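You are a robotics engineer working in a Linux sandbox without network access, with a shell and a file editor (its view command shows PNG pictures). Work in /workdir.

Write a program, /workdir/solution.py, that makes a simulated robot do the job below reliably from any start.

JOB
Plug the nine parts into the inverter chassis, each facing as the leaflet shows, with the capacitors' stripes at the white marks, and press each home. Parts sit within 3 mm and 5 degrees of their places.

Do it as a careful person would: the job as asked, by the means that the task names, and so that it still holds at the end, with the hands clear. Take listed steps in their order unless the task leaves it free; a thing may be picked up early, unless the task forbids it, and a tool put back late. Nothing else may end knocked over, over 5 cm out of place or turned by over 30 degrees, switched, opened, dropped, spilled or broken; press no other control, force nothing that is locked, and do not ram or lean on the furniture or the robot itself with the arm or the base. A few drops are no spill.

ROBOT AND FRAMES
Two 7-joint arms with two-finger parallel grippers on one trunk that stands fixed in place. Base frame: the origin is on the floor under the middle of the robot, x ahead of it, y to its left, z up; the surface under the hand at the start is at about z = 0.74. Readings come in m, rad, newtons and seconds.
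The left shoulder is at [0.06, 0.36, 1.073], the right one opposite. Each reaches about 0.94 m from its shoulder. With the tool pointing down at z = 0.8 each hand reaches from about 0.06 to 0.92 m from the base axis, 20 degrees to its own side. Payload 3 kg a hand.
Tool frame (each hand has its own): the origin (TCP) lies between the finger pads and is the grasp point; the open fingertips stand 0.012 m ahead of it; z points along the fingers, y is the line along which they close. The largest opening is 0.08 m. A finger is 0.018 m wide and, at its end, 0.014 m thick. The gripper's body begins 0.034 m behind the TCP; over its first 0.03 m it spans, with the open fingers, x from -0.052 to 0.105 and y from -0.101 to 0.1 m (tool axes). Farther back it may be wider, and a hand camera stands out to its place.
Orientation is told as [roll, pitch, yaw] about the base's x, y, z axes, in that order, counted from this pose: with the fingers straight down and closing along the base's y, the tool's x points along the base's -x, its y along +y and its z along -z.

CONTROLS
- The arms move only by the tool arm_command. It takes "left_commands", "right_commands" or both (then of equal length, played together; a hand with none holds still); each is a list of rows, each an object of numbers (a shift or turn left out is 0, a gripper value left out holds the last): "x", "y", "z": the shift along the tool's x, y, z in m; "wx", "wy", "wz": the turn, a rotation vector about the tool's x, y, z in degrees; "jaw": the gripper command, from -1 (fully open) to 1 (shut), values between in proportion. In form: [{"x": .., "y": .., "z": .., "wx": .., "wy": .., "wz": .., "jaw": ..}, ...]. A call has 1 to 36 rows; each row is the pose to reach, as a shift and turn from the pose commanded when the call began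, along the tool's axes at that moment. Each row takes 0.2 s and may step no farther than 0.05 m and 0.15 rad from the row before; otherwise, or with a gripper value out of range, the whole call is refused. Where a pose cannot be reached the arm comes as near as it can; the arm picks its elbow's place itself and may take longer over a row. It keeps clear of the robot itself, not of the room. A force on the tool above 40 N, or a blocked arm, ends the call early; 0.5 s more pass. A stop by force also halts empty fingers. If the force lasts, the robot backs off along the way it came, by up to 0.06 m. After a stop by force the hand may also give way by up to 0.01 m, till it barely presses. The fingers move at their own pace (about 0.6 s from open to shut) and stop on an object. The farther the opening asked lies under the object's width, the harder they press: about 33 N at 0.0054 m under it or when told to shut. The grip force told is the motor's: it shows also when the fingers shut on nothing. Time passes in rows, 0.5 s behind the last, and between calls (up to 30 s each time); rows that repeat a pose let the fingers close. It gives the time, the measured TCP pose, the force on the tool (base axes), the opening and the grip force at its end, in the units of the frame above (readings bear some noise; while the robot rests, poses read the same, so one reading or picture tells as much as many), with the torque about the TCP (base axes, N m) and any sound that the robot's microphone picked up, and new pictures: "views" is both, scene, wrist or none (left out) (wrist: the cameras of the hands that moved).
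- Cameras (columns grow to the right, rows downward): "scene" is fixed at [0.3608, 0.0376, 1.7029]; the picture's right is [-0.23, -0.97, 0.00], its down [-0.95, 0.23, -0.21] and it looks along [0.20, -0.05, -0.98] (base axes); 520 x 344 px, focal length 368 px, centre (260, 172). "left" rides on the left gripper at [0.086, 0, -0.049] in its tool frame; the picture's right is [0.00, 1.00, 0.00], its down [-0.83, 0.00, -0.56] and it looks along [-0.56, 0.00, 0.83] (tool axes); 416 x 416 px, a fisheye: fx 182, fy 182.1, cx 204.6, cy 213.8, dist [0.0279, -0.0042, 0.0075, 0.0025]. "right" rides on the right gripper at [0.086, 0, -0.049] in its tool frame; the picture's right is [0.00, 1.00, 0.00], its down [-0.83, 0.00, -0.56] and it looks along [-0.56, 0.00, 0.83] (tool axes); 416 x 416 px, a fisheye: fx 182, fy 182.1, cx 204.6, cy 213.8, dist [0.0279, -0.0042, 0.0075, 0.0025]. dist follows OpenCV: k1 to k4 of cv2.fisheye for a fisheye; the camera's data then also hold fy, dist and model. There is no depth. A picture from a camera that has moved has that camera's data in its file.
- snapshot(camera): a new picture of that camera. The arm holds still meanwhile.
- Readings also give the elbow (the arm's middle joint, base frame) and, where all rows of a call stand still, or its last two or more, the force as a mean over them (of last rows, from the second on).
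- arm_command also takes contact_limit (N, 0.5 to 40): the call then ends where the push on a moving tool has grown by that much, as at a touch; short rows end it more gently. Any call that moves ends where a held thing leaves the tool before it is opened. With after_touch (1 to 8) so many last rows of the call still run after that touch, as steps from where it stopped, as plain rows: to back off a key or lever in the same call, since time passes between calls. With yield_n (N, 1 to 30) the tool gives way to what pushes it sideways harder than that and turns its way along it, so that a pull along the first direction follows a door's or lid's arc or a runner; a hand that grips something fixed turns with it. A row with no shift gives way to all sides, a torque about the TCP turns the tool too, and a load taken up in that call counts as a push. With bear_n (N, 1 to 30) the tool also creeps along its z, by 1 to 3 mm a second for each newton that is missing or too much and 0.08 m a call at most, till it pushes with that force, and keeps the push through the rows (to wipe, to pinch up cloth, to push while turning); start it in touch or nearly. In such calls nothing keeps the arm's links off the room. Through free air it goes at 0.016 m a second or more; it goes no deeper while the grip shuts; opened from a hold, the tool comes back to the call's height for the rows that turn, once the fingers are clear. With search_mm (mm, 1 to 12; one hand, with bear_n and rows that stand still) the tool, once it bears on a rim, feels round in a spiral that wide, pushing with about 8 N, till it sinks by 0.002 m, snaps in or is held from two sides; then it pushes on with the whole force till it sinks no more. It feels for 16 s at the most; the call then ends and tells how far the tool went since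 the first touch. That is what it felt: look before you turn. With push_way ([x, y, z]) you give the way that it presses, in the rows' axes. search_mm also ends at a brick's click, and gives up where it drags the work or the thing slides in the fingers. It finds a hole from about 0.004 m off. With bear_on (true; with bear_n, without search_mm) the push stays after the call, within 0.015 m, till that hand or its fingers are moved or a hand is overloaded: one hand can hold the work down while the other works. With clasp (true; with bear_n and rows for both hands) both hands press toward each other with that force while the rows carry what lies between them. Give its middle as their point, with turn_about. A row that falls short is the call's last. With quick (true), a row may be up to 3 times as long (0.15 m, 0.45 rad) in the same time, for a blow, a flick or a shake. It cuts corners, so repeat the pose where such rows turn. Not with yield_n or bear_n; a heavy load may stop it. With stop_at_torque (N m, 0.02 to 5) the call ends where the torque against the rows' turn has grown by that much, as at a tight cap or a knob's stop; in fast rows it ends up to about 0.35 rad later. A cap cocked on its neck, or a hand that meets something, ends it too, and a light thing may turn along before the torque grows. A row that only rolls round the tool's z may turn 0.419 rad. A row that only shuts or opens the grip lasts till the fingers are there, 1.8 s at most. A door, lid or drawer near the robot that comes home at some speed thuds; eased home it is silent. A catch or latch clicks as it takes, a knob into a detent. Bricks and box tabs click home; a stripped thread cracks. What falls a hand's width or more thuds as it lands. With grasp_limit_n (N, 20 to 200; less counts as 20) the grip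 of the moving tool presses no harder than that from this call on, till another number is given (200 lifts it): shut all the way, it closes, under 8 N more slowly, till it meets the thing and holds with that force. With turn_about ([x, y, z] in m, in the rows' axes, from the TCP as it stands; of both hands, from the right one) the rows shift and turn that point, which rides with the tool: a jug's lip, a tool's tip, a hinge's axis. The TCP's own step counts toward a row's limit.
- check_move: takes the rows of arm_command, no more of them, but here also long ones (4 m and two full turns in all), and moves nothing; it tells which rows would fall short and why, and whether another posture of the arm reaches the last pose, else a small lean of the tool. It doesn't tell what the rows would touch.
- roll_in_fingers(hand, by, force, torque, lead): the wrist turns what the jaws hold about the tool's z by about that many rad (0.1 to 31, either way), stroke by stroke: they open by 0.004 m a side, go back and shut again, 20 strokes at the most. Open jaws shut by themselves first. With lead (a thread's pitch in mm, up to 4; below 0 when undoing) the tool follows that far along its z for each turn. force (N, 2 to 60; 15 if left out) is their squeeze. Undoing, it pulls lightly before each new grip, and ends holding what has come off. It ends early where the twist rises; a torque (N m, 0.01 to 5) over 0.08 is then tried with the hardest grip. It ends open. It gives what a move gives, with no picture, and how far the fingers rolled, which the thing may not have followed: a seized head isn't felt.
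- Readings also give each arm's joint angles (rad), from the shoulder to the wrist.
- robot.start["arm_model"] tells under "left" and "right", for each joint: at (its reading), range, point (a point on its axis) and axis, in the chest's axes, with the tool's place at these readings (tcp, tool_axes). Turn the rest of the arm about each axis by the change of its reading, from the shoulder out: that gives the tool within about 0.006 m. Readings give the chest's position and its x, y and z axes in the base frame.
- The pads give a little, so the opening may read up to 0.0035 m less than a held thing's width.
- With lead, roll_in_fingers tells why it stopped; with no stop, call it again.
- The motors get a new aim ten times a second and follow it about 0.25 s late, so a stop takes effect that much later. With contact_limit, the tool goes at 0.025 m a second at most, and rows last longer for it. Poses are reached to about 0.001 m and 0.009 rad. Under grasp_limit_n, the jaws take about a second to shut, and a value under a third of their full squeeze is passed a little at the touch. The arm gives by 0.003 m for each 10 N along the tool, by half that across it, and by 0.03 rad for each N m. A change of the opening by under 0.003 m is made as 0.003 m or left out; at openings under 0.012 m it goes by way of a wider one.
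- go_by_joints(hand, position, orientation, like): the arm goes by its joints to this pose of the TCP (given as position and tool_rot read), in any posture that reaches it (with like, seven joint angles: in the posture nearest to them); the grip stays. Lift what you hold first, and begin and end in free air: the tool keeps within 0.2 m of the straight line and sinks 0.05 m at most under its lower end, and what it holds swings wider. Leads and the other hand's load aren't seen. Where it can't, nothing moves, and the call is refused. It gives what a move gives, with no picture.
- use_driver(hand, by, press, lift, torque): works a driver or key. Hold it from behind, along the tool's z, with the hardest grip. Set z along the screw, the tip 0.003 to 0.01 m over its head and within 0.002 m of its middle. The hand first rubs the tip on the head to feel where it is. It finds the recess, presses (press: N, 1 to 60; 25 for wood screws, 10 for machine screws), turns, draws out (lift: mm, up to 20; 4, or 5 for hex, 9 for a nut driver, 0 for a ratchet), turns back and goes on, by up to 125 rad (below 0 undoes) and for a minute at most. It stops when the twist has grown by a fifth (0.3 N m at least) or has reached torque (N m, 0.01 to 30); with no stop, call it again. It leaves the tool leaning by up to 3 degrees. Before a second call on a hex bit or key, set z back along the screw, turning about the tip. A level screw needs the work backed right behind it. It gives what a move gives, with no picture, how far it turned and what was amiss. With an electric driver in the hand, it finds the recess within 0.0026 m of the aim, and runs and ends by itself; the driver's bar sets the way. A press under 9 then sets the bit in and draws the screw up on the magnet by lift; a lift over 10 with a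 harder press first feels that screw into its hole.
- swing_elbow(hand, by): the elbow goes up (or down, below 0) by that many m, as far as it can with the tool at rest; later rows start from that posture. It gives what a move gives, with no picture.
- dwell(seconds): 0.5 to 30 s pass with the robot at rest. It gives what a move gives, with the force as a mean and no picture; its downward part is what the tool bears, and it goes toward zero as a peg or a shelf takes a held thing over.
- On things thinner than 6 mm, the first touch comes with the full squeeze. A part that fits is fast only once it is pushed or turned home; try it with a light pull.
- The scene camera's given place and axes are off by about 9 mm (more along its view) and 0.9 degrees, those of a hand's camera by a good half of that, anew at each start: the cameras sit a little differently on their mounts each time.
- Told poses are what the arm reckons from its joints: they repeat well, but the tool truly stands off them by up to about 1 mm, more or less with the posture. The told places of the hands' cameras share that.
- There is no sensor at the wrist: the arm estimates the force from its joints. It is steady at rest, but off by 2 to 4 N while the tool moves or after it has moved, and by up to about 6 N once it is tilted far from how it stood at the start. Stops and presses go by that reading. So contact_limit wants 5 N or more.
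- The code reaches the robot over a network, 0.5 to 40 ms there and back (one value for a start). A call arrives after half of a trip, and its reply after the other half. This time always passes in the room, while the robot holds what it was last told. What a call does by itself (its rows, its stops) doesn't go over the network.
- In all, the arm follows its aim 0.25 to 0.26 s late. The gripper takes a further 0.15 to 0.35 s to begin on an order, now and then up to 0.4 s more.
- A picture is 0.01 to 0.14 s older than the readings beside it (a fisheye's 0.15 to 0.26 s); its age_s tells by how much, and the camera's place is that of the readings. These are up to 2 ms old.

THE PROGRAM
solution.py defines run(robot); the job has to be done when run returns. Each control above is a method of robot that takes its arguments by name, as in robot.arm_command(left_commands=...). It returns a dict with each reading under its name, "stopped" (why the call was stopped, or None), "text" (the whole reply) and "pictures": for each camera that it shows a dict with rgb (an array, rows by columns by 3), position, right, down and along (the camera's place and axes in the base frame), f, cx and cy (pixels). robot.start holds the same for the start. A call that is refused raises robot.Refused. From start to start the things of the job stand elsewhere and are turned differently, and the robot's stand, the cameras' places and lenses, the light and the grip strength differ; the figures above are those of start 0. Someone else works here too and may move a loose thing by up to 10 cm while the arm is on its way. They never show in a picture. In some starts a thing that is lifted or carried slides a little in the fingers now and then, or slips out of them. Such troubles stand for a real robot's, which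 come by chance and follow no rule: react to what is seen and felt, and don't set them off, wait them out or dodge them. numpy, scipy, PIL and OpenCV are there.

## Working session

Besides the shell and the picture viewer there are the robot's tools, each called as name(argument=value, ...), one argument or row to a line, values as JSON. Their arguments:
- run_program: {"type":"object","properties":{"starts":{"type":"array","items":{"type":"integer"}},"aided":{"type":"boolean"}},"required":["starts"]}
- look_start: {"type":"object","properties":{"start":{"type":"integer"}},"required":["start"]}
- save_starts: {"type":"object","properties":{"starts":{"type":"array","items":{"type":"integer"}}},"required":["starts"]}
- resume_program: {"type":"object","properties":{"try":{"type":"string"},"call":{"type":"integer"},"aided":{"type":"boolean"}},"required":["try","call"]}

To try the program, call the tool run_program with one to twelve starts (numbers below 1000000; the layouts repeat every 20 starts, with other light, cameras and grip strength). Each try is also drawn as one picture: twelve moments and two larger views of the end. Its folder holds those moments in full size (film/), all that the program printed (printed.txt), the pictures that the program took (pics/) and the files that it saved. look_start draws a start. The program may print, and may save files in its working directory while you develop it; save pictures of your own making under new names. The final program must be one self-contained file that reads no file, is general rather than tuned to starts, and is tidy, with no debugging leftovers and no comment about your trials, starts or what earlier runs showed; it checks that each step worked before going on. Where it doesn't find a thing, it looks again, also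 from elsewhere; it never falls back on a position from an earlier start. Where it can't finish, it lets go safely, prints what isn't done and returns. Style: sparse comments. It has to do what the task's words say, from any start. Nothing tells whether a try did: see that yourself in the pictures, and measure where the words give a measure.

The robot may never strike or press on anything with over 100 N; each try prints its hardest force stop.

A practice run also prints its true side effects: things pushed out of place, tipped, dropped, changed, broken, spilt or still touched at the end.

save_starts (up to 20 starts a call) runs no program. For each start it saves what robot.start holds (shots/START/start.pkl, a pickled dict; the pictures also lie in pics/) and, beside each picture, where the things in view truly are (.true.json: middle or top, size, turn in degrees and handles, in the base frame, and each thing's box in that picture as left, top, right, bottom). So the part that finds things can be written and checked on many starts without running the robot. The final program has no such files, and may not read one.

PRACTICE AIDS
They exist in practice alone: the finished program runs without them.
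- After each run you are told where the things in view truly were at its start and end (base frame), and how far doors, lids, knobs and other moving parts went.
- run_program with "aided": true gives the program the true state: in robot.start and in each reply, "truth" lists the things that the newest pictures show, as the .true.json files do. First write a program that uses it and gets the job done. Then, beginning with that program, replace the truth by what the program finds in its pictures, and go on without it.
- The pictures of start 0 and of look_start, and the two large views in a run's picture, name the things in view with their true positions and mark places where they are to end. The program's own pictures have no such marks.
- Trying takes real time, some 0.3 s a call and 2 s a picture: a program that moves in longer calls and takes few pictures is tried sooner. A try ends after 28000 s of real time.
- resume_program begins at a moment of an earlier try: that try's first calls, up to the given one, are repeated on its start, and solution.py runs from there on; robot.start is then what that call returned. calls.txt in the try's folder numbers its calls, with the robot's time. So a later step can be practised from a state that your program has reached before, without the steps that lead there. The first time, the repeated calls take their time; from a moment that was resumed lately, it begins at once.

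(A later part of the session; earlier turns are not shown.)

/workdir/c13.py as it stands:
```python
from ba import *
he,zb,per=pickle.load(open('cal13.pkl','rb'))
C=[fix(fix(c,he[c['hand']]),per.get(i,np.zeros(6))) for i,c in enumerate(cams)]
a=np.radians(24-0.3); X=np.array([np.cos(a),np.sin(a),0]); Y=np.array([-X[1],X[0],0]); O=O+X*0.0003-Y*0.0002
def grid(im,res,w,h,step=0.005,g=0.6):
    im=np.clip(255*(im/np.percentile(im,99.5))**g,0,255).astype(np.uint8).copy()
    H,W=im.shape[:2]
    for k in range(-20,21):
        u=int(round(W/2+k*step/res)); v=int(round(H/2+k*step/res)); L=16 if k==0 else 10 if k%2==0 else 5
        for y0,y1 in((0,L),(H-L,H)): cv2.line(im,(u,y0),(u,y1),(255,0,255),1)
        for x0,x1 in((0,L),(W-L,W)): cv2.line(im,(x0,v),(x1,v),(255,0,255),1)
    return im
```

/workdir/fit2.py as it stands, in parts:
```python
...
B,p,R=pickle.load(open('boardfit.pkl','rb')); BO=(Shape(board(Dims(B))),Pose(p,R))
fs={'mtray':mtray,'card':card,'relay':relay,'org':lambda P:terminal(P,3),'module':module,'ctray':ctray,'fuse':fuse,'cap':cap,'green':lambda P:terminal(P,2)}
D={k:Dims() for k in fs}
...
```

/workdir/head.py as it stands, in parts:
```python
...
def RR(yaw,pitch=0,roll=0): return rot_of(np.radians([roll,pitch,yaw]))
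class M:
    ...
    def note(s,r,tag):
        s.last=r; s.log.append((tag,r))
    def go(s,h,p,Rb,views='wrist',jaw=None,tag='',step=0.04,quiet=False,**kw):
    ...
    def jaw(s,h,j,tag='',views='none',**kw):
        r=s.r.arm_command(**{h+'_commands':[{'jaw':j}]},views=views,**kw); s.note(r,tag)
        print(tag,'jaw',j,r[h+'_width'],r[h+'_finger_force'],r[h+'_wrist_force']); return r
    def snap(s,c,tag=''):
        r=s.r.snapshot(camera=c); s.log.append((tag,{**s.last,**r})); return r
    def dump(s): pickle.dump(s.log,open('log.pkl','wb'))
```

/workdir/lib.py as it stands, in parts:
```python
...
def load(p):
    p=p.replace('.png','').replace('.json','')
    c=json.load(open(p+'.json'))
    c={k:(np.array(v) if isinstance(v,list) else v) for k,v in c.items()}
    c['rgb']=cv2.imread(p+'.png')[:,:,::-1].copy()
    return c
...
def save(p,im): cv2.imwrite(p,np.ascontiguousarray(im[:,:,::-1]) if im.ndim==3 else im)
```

View /workdir/v/a.png

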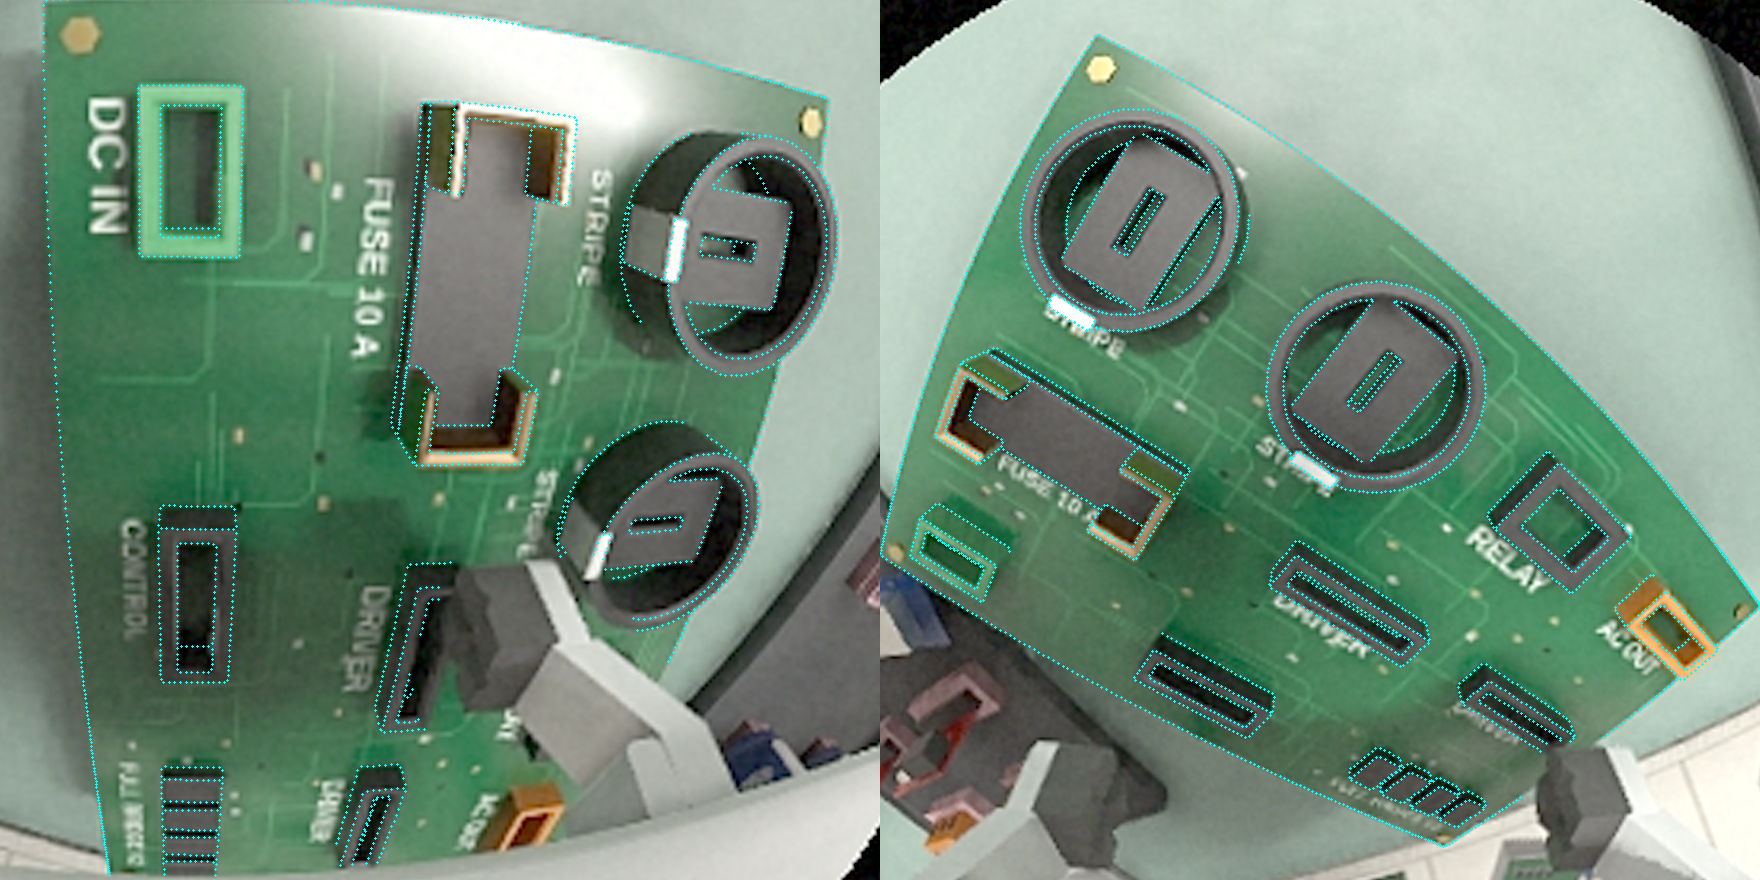

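```bash
cd /workdir; sed -i 's/terminal(P,3)/terminal(P,3,ORANGE)/; s/terminal(P,2)/terminal(P,2,GREEN)/' fit2.py; python3 fit2.py
```

```text
mtray [ 0.5906 -0.2001  0.74  ] -89.85 bias -0.10 med 0.21 f=12.4 L=179.6 W=200.1 rim=-0.0 rh=12.0 rL=36.0? rW=28.0? rl=21.0? rw=13.0? oL=45.3 oW=24.8 ol=29.0? ow=9.0? oh=15.9 dL=52.8 dW=21.3 dl=43.9 dw=4.0? dh=14.8 mL=49.0 mW=24.0 ml=33.6 mw=8.8 mh=14.6
ctray [0.5903 0.2805 0.74  ] -89.96 bias -0.09 med 0.17 f=8.8 L=180.4 W=200.4 rim=-0.0 rh=11.2 cL=18.8 cW=33.4? cl=4.0? cw=14.0? ch=10.3? gx=-42.1 gy=-45.0 gL=35.6 gW=25.0 gl=20.7 gw=10.4 gh=15.2 fL=58.3 fW=22.7 fl=54.0 fw=15.0? fc=15.9 fh=18.4 fb=13.6
card card [ 0.59   -0.2403  0.747 ] -89.72 bias -0.12 med 0.44 L=21.8 p0=3.7 p1=5.7 pz=11.0? H=48.4 hL=22.2 h0=-4.3 h1=5.7 hz=13.3 s0=-18.4 s1=2.8 sy=-5.7 sz0=27.5? sz1=45.9 w0=6.7 w1=17.4 wy=0.0 wz0=35.6 wz1=43.2 c0=-5.0? c1=8.1? cy=1.8 cz0=21.1? cz1=22.6
card2 card [ 0.59   -0.1604  0.747 ] -90.04 bias -0.05 med 0.39 L=21.5 p0=3.4 p1=5.7 pz=11.0? H=48.4 hL=22.1 h0=-4.6 h1=5.7 hz=14.0 s0=-18.9 s1=2.5 sy=-5.8 sz0=32.3 sz1=45.8 w0=7.1 w1=17.3 wy=-0.3 wz0=35.7 wz1=43.3 c0=-3.7? c1=8.7? cy=2.6? cz0=20.3? cz1=22.6
relay relay [ 0.6503 -0.16    0.747 ] -90.03 bias -0.08 med 0.44 L=27.8 W=21.4 z0=8.2 H=40.8
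org <lambda> [ 0.6505 -0.2402  0.747 ] -89.65 bias -0.00 med 0.45 L=32.4 W=15.9 H=28.7 z0=8.0? pL=29.0? pW=8.0? pitch=10.2 sy=0.4 sr=3.1 hw=2.8 h0=14.3 h1=22.1
module module [ 0.5404 -0.1405  0.745 ] -112.34 bias -0.06 med 0.49 L=56.7 W=32.1 z1=14.5 s0=-15.8 s1=7.9 sw=10.3 H=26.0 w0=18.5 w1=25.7 ww=6.8 wz=20.6
fuse fuse [0.5444 0.2504 0.76  ] -89.87 bias 0.13 med 0.48 r=6.0 c=14.1 R=6.6 L=25.6
cap cap [0.6402 0.2424 0.747 ] -89.55 bias -0.13 med 0.31 H=50.6 R=16.9 z0=5.3 r=11.8 sw=7.2 sy=15.9? s0=8.0? s1=48.3? tw=5.5 t0=16.1 t1=13.2
cap2 cap [0.6402 0.3188 0.747 ] -90.22 bias -0.24 med 0.37 H=50.6 R=16.8 z0=4.7 r=11.8 sw=7.1 sy=15.7? s0=8.0? s1=48.0? tw=5.5 t0=16.0 t1=13.3?
green <lambda> [0.5935 0.4089 0.74  ] 127.45 bias -0.03 med 0.17 L=21.8 W=16.0 H=27.8 z0=8.6 pL=18.8? pW=6.7? pitch=10.2 sy=-0.6 sr=3.4 hw=3.0? h0=12.0? h1=19.0?
```

View /workdir/v/a.png

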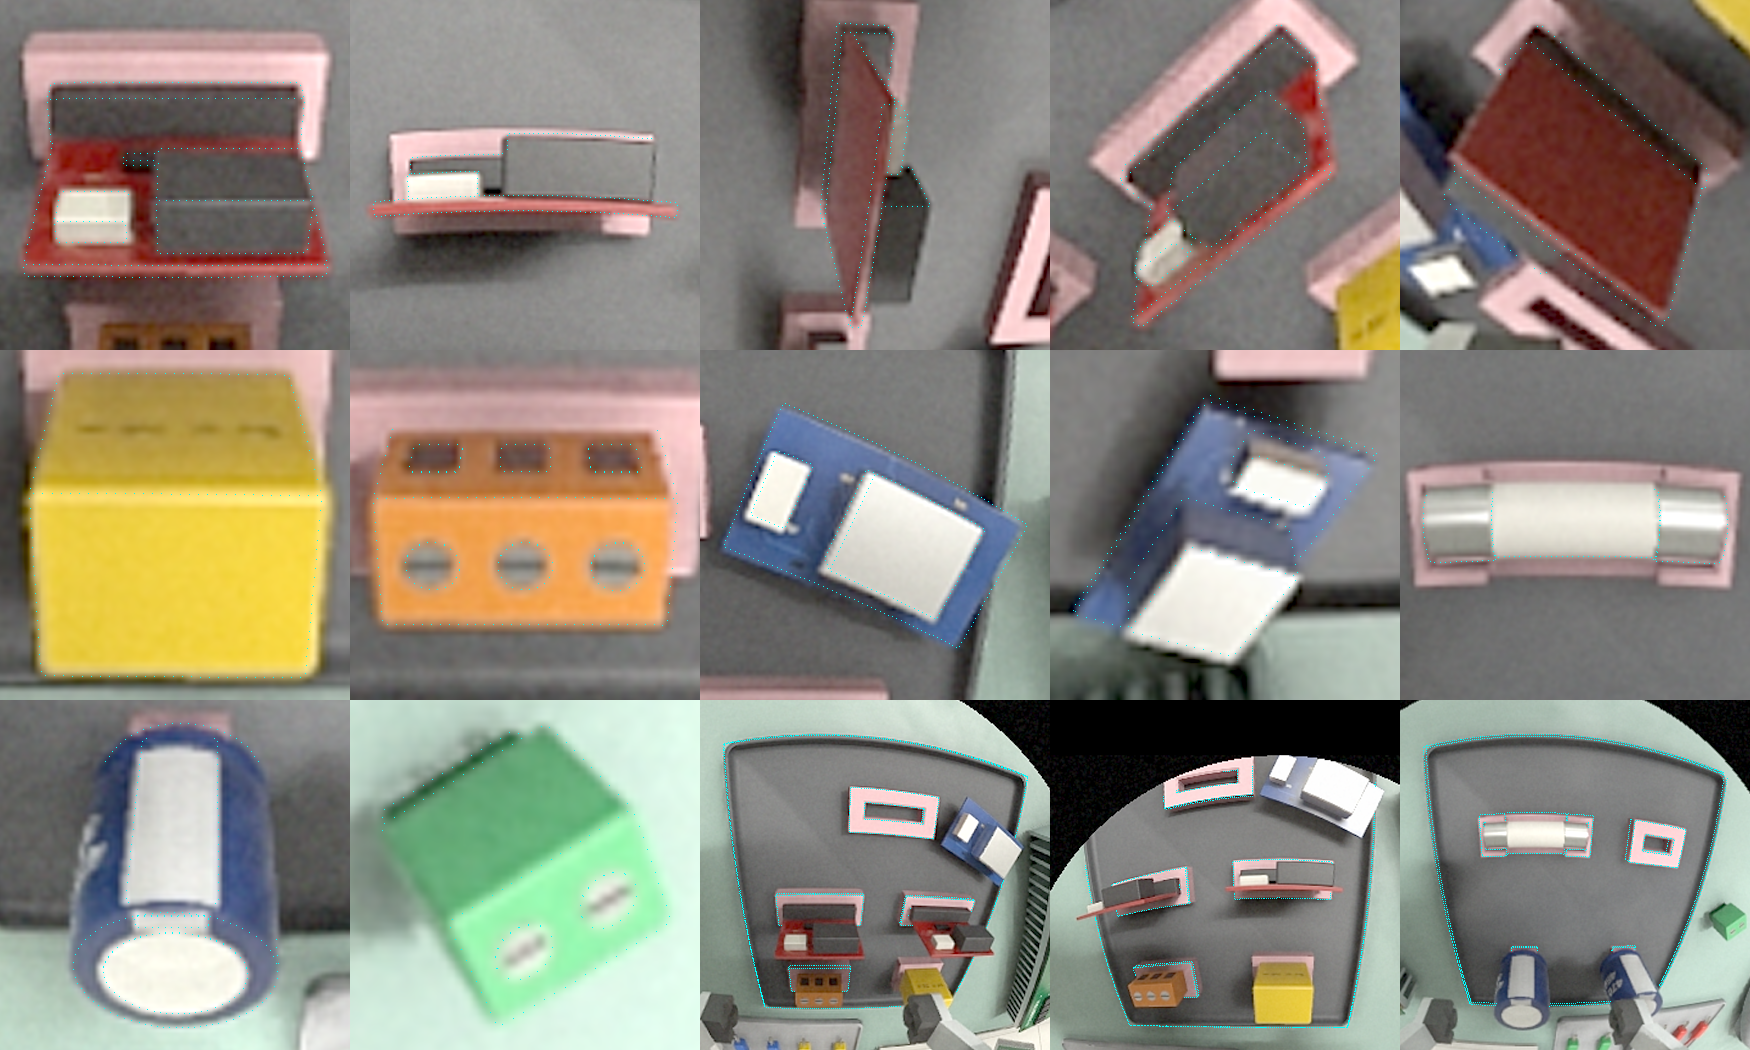

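```bash
cd /workdir
cat head.py > solution.py; cat >> solution.py <<'E'
def run(robot):
    m=M(robot); a=np.radians(23.66); X=np.array([np.cos(a),np.sin(a),0]); Y=np.array([-X[1],X[0],0]); O=np.array([.5993,.025,.7807]); Z=np.array([0,0,1.])
    def viewer(h):
        s=1 if h=='right' else -1
        R=np.array([[0,0,1.],[s,0,0],[0,s,0]]).T
        m.go(h,[0.45,-s*0.35,1.0],RR(0),views='none',quiet=True)
        m.go(h,[0.45,-s*0.35,1.0],RR(-90*s),views='none',quiet=True)
        m.go(h,[0.45,-s*0.33,0.95],R,views='none')
        return R
    def unview(h):
        s=1 if h=='right' else -1
        m.go(h,[0.45,-s*0.38,1.0],RR(-90*s),views='none',quiet=True)
        m.go(h,[0.45,-s*0.38,1.03],RR(0),views='none',quiet=True)
    def job(h,name,p,pyaw,g,rel,width,sock,sz,Rv,show=True):
        o='right' if h=='left' else 'left'; s=1 if o=='right' else -1
        def tcp(p,yaw): return np.array(p)+Rot.from_euler('z',yaw,degrees=True).apply(np.array(g)/1000)
        y0=pyaw+rel; t=tcp(p,pyaw); op=1-2*min(0.08,width+0.014)/0.08
        m.go(h,t*[1,1,0]+0.9*Z,RR(y0),views='none',jaw=op,quiet=True)
        m.go(h,t+0.03*Z,RR(y0),tag=name+':pre',quiet=True)
        m.go(h,t,RR(y0),views='none',contact_limit=8,tag=name+':down')
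        m.jaw(h,1,tag=name+':grip',views='wrist')
        m.go(h,t+0.03*Z,RR(y0),tag=name+':lift')
        m.go(h,t*[1,1,0]+0.95*Z,RR(y0),views='none',quiet=True)
        if show:
            m.go(h,[0.45,0,0.99],RR(0),views='none',quiet=True)
            m.go(o,[0.45,-s*0.07,0.88],Rv,tag=name+':side',quiet=True)
            m.go(h,[0.45,0,0.99],RR(-90*s),tag=name+':air',quiet=True); m.snap(o,name+':side')
            m.go(o,[0.45,-s*0.33,0.95],Rv,views='none',quiet=True)
        y1=23.66+rel; t=tcp(O+X*sock[0]/1000+Y*sock[1]/1000+Z*sz/1000,23.66)
        m.go(h,t*[1,1,0]+0.92*Z,RR(y1),views='none',quiet=True)
        m.go(h,t+0.022*Z,RR(y1),tag=name+':hover')
        r=m.go(h,t-0.002*Z,RR(y1),views='none',contact_limit=5,step=0.003,tag=name+':touch',quiet=True)
        for f in (6,12,18,24,30):
            r=robot.arm_command(**{h+'_commands':[{}]*6},bear_n=f); m.note(r,name+':bear')
            print('  bear',f,np.round((np.array(r[h+'_position'])-t)*1000,1),r[h+'_wrist_force'],r[h+'_width'],{k:v for k,v in r.items() if k not in robot.start and k!='pictures' and 'allow' not in k},r['stopped'] or '')
        m.jaw(h,op,tag=name+':open')
        m.go(h,t+0.03*Z,RR(y1),tag=name+':after',quiet=True)
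        m.go(h,t*[1,1,0]+0.92*Z,RR(y1),views='none',quiet=True)
    Rv=viewer('right')
    job('left','fuse',[.544,.25,.76],-90,[0,0,6],0,.014,(-72,-6),11.7,Rv)
    job('left','green',[.593,.4075,.74],127.5,[0,0,24],-180,.016,(-88,-52),0,Rv)
    m.go('left',[.5,.3,1.0],RR(-60),views='none'); unview('right'); Rv=viewer('left')
    job('right','org',[.65,-.24,.747],-90,[0,0,24],0,.016,(88,48),0,Rv)
    job('right','module',[.54,-.1403,.745],-112.3,[-4,0,27],180,.021,(-8,-50),0,Rv)
    job('right','card',[.59,-.24,.747],-90,[-6,-0.6,43],0,.011,(8,-2),0,Rv)
    job('right','card2',[.59,-.16,.747],-90,[0,-0.6,43],0,.011,(74,-2),0,Rv,False)
    job('right','relay',[.65,-.16,.747],-90,[0,0,35],0,.022,(34,48),0,Rv)
    m.go('right',[.5,-.3,1.0],RR(0),views='none'); unview('left'); Rv=viewer('right')
    job('left','cap',[.64,.242,.747],-90,[0,0,42],-90,.035,(-24,46),0,Rv)
    job('left','cap2',[.64,.318,.747],-90,[0,0,42],0,.035,(-82,46),0,Rv,False)
    m.dump()
E
```

```text
(no output)
```

run_program(
  starts=[13],
  aided=true,
)

```text
start 13: the program ran to its end; ended at 385 s after 203 calls; force stops 0; side effects: none; picture: runs/006_start13/film.png
truly, at the start (base frame, m): inverter chassis middle [0.599, 0.025, 0.768], turned 24.0 degrees; link capacitor middle [0.64, 0.318, 0.772], turned -90.0 degrees; link capacitor middle [0.64, 0.242, 0.772], turned -90.0 degrees; green terminal block middle [0.593, 0.407, 0.754], turned 128.0 degrees; cartridge fuse middle [0.544, 0.25, 0.76], turned -90.0 degrees; yellow relay middle [0.65, -0.16, 0.767], turned -90.0 degrees; orange terminal block middle [0.65, -0.24, 0.761], turned -90.0 degrees; driver card middle [0.589, -0.16, 0.77], turned -90.0 degrees; driver card middle [0.589, -0.24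, 0.77], turned -90.0 degrees; control module middle [0.54, -0.14, 0.757], turned -112.0 degrees; module tray middle [0.59, -0.2, 0.747], turned -90.0 degrees; capacitor tray middle [0.59, 0.28, 0.749], turned -90.0 degrees; yellow banana plug middle [0.772, -0.216, 0.751], turned -90.0 degrees; yellow banana plug middle [0.772, -0.256, 0.751], turned -90.0 degrees; blue banana plug middle [0.772, -0.292, 0.751], turned -90.0 degrees; blue banana plug middle [0.772, -0.332, 0.751], turned -90.0 degrees
truly, at the end (base frame, m): inverter chassis middle [0.599, 0.025, 0.768], turned 24.0 degrees; link capacitor middle [0.505, 0.034, 0.806], turned 24.0 degrees; link capacitor middle [0.559, 0.057, 0.806], turned 24.0 degrees; green terminal block middle [0.539, -0.058, 0.795], turned 23.0 degrees; cartridge fuse middle [0.536, -0.009, 0.792], turned 24.0 degrees; yellow relay middle [0.611, 0.083, 0.802], turned 24.0 degrees; orange terminal block middle [0.656, 0.102, 0.802], turned 23.0 degrees; driver card middle [0.663, 0.05, 0.81], turned 24.0 degrees; driver card middle [0.588, -0.241, 0.77], turned -90.0 degrees; control module middle [0.602, -0.006, 0.792], turned 22.0 degrees; module tray middle [0.589, -0.201, 0.747], turned -90.0 degrees; capacitor tray middle [0.589, 0.28, 0.749], turned -90.0 degrees; inverter leaflet middle [0.878, 0.045, 0.873], turned -90.0 degrees; blue banana plug middle [0.772, -0.332, 0.751], turned -90.0 degrees; blue banana plug middle [0.772, -0.292, 0.751], turned -90.0 degrees; white banana plug middle [0.772, -0.368, 0.751], turned -90.0 degrees
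w 6 (left hand): the force on the tool changed by as much as was asked; the commanded pose now lies on the row's line, as far along as the tool got
  bear 6 [0.3 0.4 9.4] [-0.8, 2.9, 4.7] 0.0343 {'left_mean force': [-0.96, 3.02, 4.58], 'right_mean force': [-0.8, 1.12, -0.87]} 
  bear 12 [0.4 0.4 5.9] [-3.4, 4.6, 11.0] 0.0343 {'left_mean force': [-2.42, 4.12, 9.2], 'right_mean force': [-0.86, 1.06, -0.87]} 
  bear 18 [0.5 0.4 4.2] [-4.4, 4.7, 16.4] 0.0343 {'left_mean force': [-4.5, 5.4, 15.77], 'right_mean force': [-0.89, 1.06, -0.88]} 
  bear 24 [0.6 0.6 0.6] [-9.2, 9.1, 23.7] 0.0343 {'left_mean force': [-7.5, 7.82, 20.95], 'right_mean force': [-1.15, 1.28, -0.92], 'heard': 'snap'} 
  bear 30 [0.6 0.6 0.6] [-9.7, 8.4, 29.9] 0.0343 {'left_mean force': [-9.58, 8.3, 28.91], 'right_mean force': [-1.18, 1.32, -0.95]} 
cap:open jaw -0.2250000000000001 0.0493 0.0 [-0.9, -0.1, 1.3]
cap:after l [0.5589 0.0575 0.8527] -> [0.558, 0.056, 0.8398] [-0.005, 0.002, -1.156] [0.5, -0.5, -0.5] 0.0493 
cap2:down l [0.64  0.318 0.789] -> [0.6409, 0.3177, 0.7893] [-0.002, 0.005, -1.569] [0.9, -1.2, 1.2] 0.0493 
cap2:grip jaw 1 0.0343 45.0 [1.0, -0.7, 1.5]
cap2:lift l [0.64  0.318 0.819] -> [0.6395, 0.3183, 0.8188] [0.002, -0.004, -1.576] [1.5, -0.8, -0.6] 0.0343 
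cap2:hover l [0.5057 0.0342 0.8447] -> [0.5054, 0.0341, 0.8446] [0.005, 0.004, 0.415] [-0.6, 0.1, -0.6] 0.0343 
cap2:touch l [0.5057 0.0342 0.8207] -> [0.5062, 0.035, 0.8303] [0.007, 0.002, 0.415] [-0.5, -0.3, -1.3] 0.0343 stopped in row 7 (left hand): the force on the tool changed by as much as was asked; the commanded pose now lies on the row's line, as far along as the tool got
  bear 6 [0.4 0.6 6.7] [0.2, 1.5, 5.1] 0.0343 {'left_mean force': [0.14, 1.46, 4.57], 'right_mean force': [-1.22, 1.27, -1.3]} 
  bear 12 [0.6 0.6 5.4] [-1.4, 3.1, 11.7] 0.0343 {'left_mean force': [-1.19, 2.71, 10.46], 'right_mean force': [-1.23, 1.27, -1.27]} 
  bear 18 [0.4 0.7 0.9] [-2.0, 3.2, 14.4] 0.0343 {'left_mean force': [-1.76, 3.23, 13.87], 'right_mean force': [-1.32, 1.39, -1.29], 'heard': 'snap'} 
  bear 24 [0.6 0.6 0.8] [-4.4, 5.5, 23.3] 0.0343 {'left_mean force': [-4.32, 5.45, 22.89], 'right_mean force': [-1.44, 1.55, -1.31]} 
  bear 30 [0.9 0.7 0.7] [-6.6, 7.6, 30.6] 0.0343 {'left_mean force': [-6.24, 7.16, 29.17], 'right_mean force': [-1.43, 1.54, -1.31]} 
cap2:open jaw -0.2250000000000001 0.0493 0.0 [-0.4, -0.6, 1.2]
cap2:after l [0.5057 0.0342 0.8527] -> [0.5052, 0.0334, 0.8394] [0.0, -0.002, 0.417] [0.4, 0.1, -0.7] 0.0493
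```

```bash
cd /workdir; python3 - <<'E'
import re
for l in open('runs/006_start13/printed.txt'):
    l=re.sub(r"'(left|right)_mean force': \[[^]]*\],? ?",'',l.rstrip()); l=re.sub(r'\(\w+ hand\).*','',l)
    if any(k in l for k in(':lift',':hover',':open',':after','cap2',':down')) and 'stopped' not in l: continue
    print(l[:150])
E
python3 - <<'E'
import pickle,numpy as np,cv2
from lib import *
L=pickle.load(open('/workdir/runs/006_start13/log.pkl','rb'))
print(L[-3][1]['truth'][:0],[ (t['name'],t['tilt'],t['foot_top_z']) for t in L[-2][1]['truth']])
ims=[]
for t,r in L:
    if t.endswith(':side'):
        for c,p in r['pictures'].items(): ims.append(cv2.resize(p['rgb'][::-1,::-1][170:390,101:321][::-1,::-1].copy() if 0 else p['rgb'][10:230,95:315].copy(),None,fx=1.6,fy=1.6,interpolation=cv2.INTER_CUBIC))
print(len(ims)); ims+= [ims[0]*0]*(15-len(ims))
save('/workdir/v/a.png',np.vstack([np.hstack(ims[r*5:r*5+5]) for r in range(3)]))
E
```

```text
 r [ 0.45 -0.33  0.95] -> [0.4501, -0.33, 0.9502] [1.185, 1.564, -0.384] [-0.6, 0.3, -0.3] 0.0799
fuse:grip jaw 1 0.0126 45.3 [0.5, -1.2, 1.0]
fuse:touch l [ 0.5358 -0.0094  0.7964] -> [0.5362, -0.0085, 0.8038] [-0.002, 0.002, 0.414] [0.7, -0.2, -0.7] 0.0126 stopped in row 7 
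  bear 6 [0.4 0.8 4.9] [0.5, 1.9, 4.7] 0.0126 {}
  bear 12 [0.7 0.6 2. ] [-2.2, 3.0, 9.4] 0.0126 {}
  bear 18 [ 1.   0.8 -0.6] [-5.1, 4.8, 17.6] 0.0126 {'heard': 'snap'}
  bear 24 [ 1.   0.7 -0.7] [-6.8, 6.3, 22.4] 0.0126 {}
  bear 30 [ 1.1  0.7 -0.7] [-9.8, 9.0, 31.0] 0.0126 {}
green:grip jaw 1 0.0153 45.5 [-0.9, -1.0, 1.5]
green:touch l [ 0.5396 -0.0579  0.8027] -> [0.5396, -0.0573, 0.8121] [0.002, -0.002, -2.731] [-1.6, 2.3, 1.0] 0.0153 stopped in row 7 
  bear 6 [0.3 0.7 5.5] [-0.1, 4.5, 5.0] 0.0153 {}
  bear 12 [0.5 0.6 4.3] [-2.6, 6.1, 11.5] 0.0153 {}
  bear 18 [ 0.6  0.6 -0.5] [-2.8, 8.1, 17.6] 0.0153 {'heard': 'snap'}
  bear 24 [ 0.6  0.5 -0.5] [-5.0, 10.0, 24.0] 0.0153 {}
  bear 30 [ 0.7  0.5 -0.6] [-7.0, 12.0, 30.1] 0.0153 {}
 l [0.5 0.3 1. ] -> [0.4982, 0.3005, 1.0002] [0.004, 0.002, -1.04] [-0.7, -1.9, -0.2] 0.0303
 l [0.45 0.33 0.95] -> [0.4502, 0.3306, 0.9506] [-2.646, 1.571, -1.075] [-0.1, 0.6, -0.3] 0.0303
org:grip jaw 1 0.0153 44.9 [-0.8, 0.0, 0.4]
org:touch r [0.6606 0.1043 0.8027] -> [0.6612, 0.1044, 0.8109] [0.003, 0.0, 0.41] [0.5, 1.6, -0.2] 0.0153 stopped in row 8 
  bear 6 [0.6 0.2 6.1] [-2.8, -0.7, 6.7] 0.0153 {}
  bear 12 [0.6 0.2 6.1] [-5.5, -3.1, 12.0] 0.0153 {}
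  bear 18 [0.5 0.2 6.1] [-8.4, -5.2, 17.3] 0.0153 {}
  bear 24 [0.5 0.2 6. ] [-12.2, -8.0, 24.1] 0.0153 {}
  bear 30 [0.4 0.2 5.9] [-14.9, -10.2, 29.5] 0.0153 {}
module:grip jaw 1 0.0211 44.8 [0.5, 0.2, 0.8]
module:touch r [ 0.6084 -0.0256  0.8057] -> [0.6089, -0.0252, 0.8144] [-0.004, 0.0, -2.728] [0.0, 0.3, 2.0] 0.0211 stopped in row 7 
  bear 6 [0.1 0.1 5.6] [-1.0, -0.4, 5.6] 0.0211 {}
  bear 12 [0.  0.2 5.5] [-3.6, -2.0, 11.6] 0.0211 {}
  bear 18 [-0.1  0.2  5.4] [-6.4, -4.0, 18.0] 0.0211 {}
  bear 24 [-0.2  0.2  5.3] [-8.2, -5.0, 22.2] 0.0211 {}
  bear 30 [-0.3  0.2  5.2] [-11.5, -7.3, 30.7] 0.0211 {}
 r [ 0.5894 -0.234   0.9   ] -> [0.59, -0.2276, 0.9011] [-0.004, 0.0, -1.607] [-0.3, 0.6, -0.2] 0.0252
card:pre r [ 0.5894 -0.234   0.82  ] -> [0.5885, -0.2306, 0.8468] [0.005, -0.004, -1.592] [0.2, 1.0, 0.5] 0.0252
card:grip jaw 1 0.0 34.9 [1.0, 0.2, -0.1]
 r [ 0.5894 -0.234   0.95  ] -> [0.5897, -0.2344, 0.8369] [0.007, -0.004, -1.592] [-0.3, 0.9, -0.5] 0.0
 r [0.45 0.   0.99] -> [0.5884, -0.2331, 0.8385] [0.007, -0.004, -1.593] [0.7, -0.2, 0.5] 0.0
  bear 6 [ 0.3  0.2 -7.5] [0.6, -1.5, 5.9] 0.0 {}
  bear 12 [ 0.3  0.2 -7.5] [2.4, 0.1, 8.9] 0.0 {}
  bear 18 [ 0.4  0.2 -7.7] [0.4, -2.8, 18.1] 0.0 {}
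  bear 24 [ 0.6  0.3 -7.8] [-1.5, -4.4, 23.4] 0.0 {}
  bear 30 [ 0.8  0.3 -7.9] [-3.2, -6.2, 30.1] 0.0 {}
card2:grip jaw 1 0.0102 45.5 [0.5, 0.8, -0.2]
card2:touch r [0.6681 0.0523 0.8217] -> [0.6685, 0.0522, 0.8317] [0.0, 0.002, 0.412] [0.2, -0.2, -0.8] 0.0102 stopped in row 7 
  bear 6 [0.2 0.1 5.7] [-2.3, 0.8, 5.1] 0.0102 {}
  bear 12 [0.2 0.1 5.7] [-4.8, -1.0, 10.5] 0.0102 {}
  bear 18 [0.1 0.1 5.6] [-8.0, -3.3, 17.7] 0.0102 {}
  bear 24 [-0.   0.1  5.6] [-10.6, -5.0, 23.1] 0.0102 {}
  bear 30 [-0.1 -0.   5.5] [-12.9, -6.7, 28.4] 0.0102 {}
relay:grip jaw 1 0.0214 45.8 [-1.0, -0.6, 0.7]
relay:touch r [0.6112 0.0826 0.8137] -> [0.6108, 0.0821, 0.8236] [0.0, 0.002, 0.412] [-0.6, 0.6, -1.5] 0.0214 stopped in row 7 
  bear 6 [-0.4 -0.1  6. ] [-4.5, -1.9, 5.7] 0.0214 {}
  bear 12 [-0.5  0.2  4.3] [-6.6, -2.2, 11.4] 0.0214 {}
  bear 18 [-0.6  0.1  0.3] [-9.4, -5.1, 17.7] 0.0214 {'heard': 'snap'}
  bear 24 [-0.6 -0.   0.2] [-11.7, -6.9, 23.3] 0.0214 {}
  bear 30 [-0.6 -0.   0.1] [-14.2, -8.9, 28.9] 0.0214 {}
 r [ 0.5 -0.3  1. ] -> [0.4988, -0.3002, 0.9991] [0.003, 0.002, 0.002] [1.0, 0.2, -0.3] 0.0364
 r [ 0.45 -0.33  0.95] -> [0.4502, -0.3306, 0.9503] [-2.957, 1.571, 1.76] [-1.7, 1.4, -0.5] 0.0364
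cap:grip jaw 1 0.0343 44.7 [0.6, 0.1, 0.6]
cap:touch l [0.5589 0.0575 0.8207] -> [0.5592, 0.0581, 0.8333] [0.005, 0.002, -1.155] [0.1, 2.3, 0.9] 0.0343 stopped in row 6 
  bear 6 [0.3 0.4 9.4] [-0.8, 2.9, 4.7] 0.0343 {}
  bear 12 [0.4 0.4 5.9] [-3.4, 4.6, 11.0] 0.0343 {}
  bear 18 [0.5 0.4 4.2] [-4.4, 4.7, 16.4] 0.0343 {}
  bear 24 [0.6 0.6 0.6] [-9.2, 9.1, 23.7] 0.0343 {'heard': 'snap'}
  bear 30 [0.6 0.6 0.6] [-9.7, 8.4, 29.9] 0.0343 {}
cap2:touch l [0.5057 0.0342 0.8207] -> [0.5062, 0.035, 0.8303] [0.007, 0.002, 0.415] [-0.5, -0.3, -1.3] 0.0343 stopped in row 7 
  bear 6 [0.4 0.6 6.7] [0.2, 1.5, 5.1] 0.0343 {}
  bear 12 [0.6 0.6 5.4] [-1.4, 3.1, 11.7] 0.0343 {}
  bear 18 [0.4 0.7 0.9] [-2.0, 3.2, 14.4] 0.0343 {'heard': 'snap'}
  bear 24 [0.6 0.6 0.8] [-4.4, 5.5, 23.3] 0.0343 {}
  bear 30 [0.9 0.7 0.7] [-6.6, 7.6, 30.6] 0.0343 {}
[] [('inverter chassis', 0, [0.74, 0.796]), ('link capacitor', 1, [0.781, 0.831]), ('link capacitor', 0, [0.781, 0.831]), ('green terminal block', 0, [0.781, 0.809]), ('cartridge fuse', 10, [0.784, 0.8]), ('yellow relay', 0, [0.781, 0.822]), ('orange terminal block', 27, [0.782, 0.822]), ('driver card', 16, [0.781, 0.838]), ('driver card', 0, [0.747, 0.794]), ('control module', 180, [0.78, 0.805]), ('module tray', 0, [0.74, 0.755]), ('capacitor tray', 0, [0.74, 0.758]), ('inverter leaflet', 0, [0.74, 1.005]), ('yellow banana plug', 90, [0.745, 0.758]), ('blue banana plug', 90, [0.745, 0.758]), ('blue banana plug', 90, [0.745, 0.758])]
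14
```

View /workdir/v/a.png

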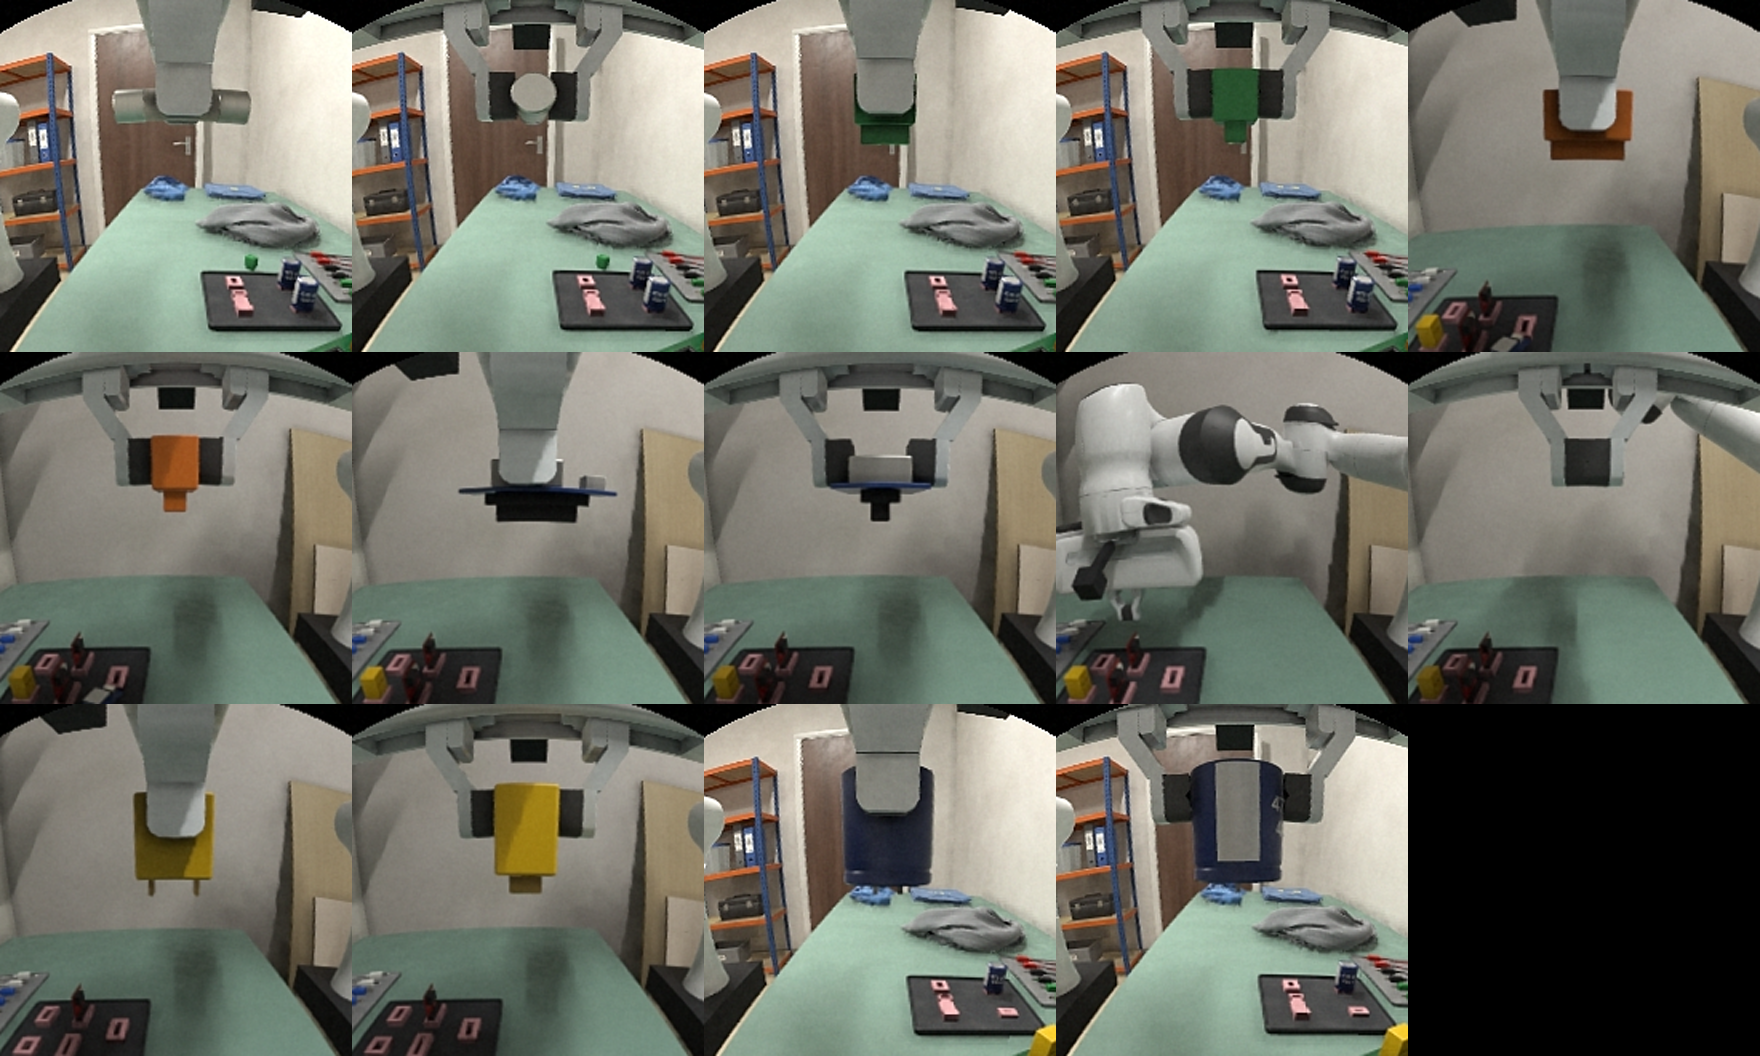

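```bash
cd /workdir
python3 - <<'E'
import pickle,numpy as np,cv2
from lib import *
L=pickle.load(open('/workdir/runs/006_start13/log.pkl','rb'))
for k,(t,r) in enumerate(L):
    if t in('cap2:open','relay:open'):
        h='left' if 'cap' in t else 'right'
        for t2,r2 in L[k-2:k+3]: print(t2,r2['t'],r2[h+'_position'],r2[h+'_wrist_force'],r2[h+'_width'])
print(L[-4][1]['text'][-420:])
ims=[]
for t,r in L:
    if t.endswith(':hover') or t in('card2:lift','module:lift','cap2:lift'):
        for c,p in r['pictures'].items(): ims.append(cv2.resize(p['rgb'][130:350,95:315].copy(),None,fx=2,fy=2,interpolation=cv2.INTER_CUBIC))
print(len(ims))
save('/workdir/v/a.png',np.vstack([np.hstack(ims[r*4:r*4+4]) for r in range(3)]))
E
```

```text
relay:bear 289.9 [0.6106, 0.0826, 0.8159] [-11.7, -6.9, 23.3] 0.0214
relay:bear 291.6 [0.6106, 0.0826, 0.8158] [-14.2, -8.9, 28.9] 0.0214
relay:open 293.6 [0.6106, 0.0826, 0.8159] [0.5, 1.0, 0.0] 0.0364
relay:after 294.5 [0.6122, 0.0823, 0.8298] [-0.3, 0.4, 0.6] 0.0364
 295.8 [0.6104, 0.0834, 0.9203] [0.9, 1.3, 0.2] 0.0364
cap2:bear 379.6 [0.5063, 0.0348, 0.8235] [-4.4, 5.5, 23.3] 0.0343
cap2:bear 381.3 [0.5066, 0.0349, 0.8234] [-6.6, 7.6, 30.6] 0.0343
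cap2:open 383.2 [0.5065, 0.035, 0.8235] [-0.4, -0.6, 1.2] 0.0493
cap2:after 384.1 [0.5052, 0.0334, 0.8394] [0.4, 0.1, -0.7] 0.0493
 385.5 [0.5057, 0.0341, 0.92] [0.3, 0.3, -0.6] 0.0493
1.6, -1.3]
right_mean force: [-1.43, 1.54, -1.31]
right_moment: [0.44, 0.44, 0.11]
right_width: 0.0364
right_finger_force: 0.1
right_joint angles: [-0.082, 0.319, -0.379, 2.429, 1.197, 1.843, 0.339]
right_elbow: [0.2289, -0.4041, 1.3491]
left joints allow a turn about the tool's z of: [5.411, -1.745]
chest position: [-0.0005, 0.0003, 1.073]
chest axes: [[1.0, 0.0, 0.0006], [0.0, 1.0, -0.0002], [-0.0006, 0.0002, 1.0]]
12
```

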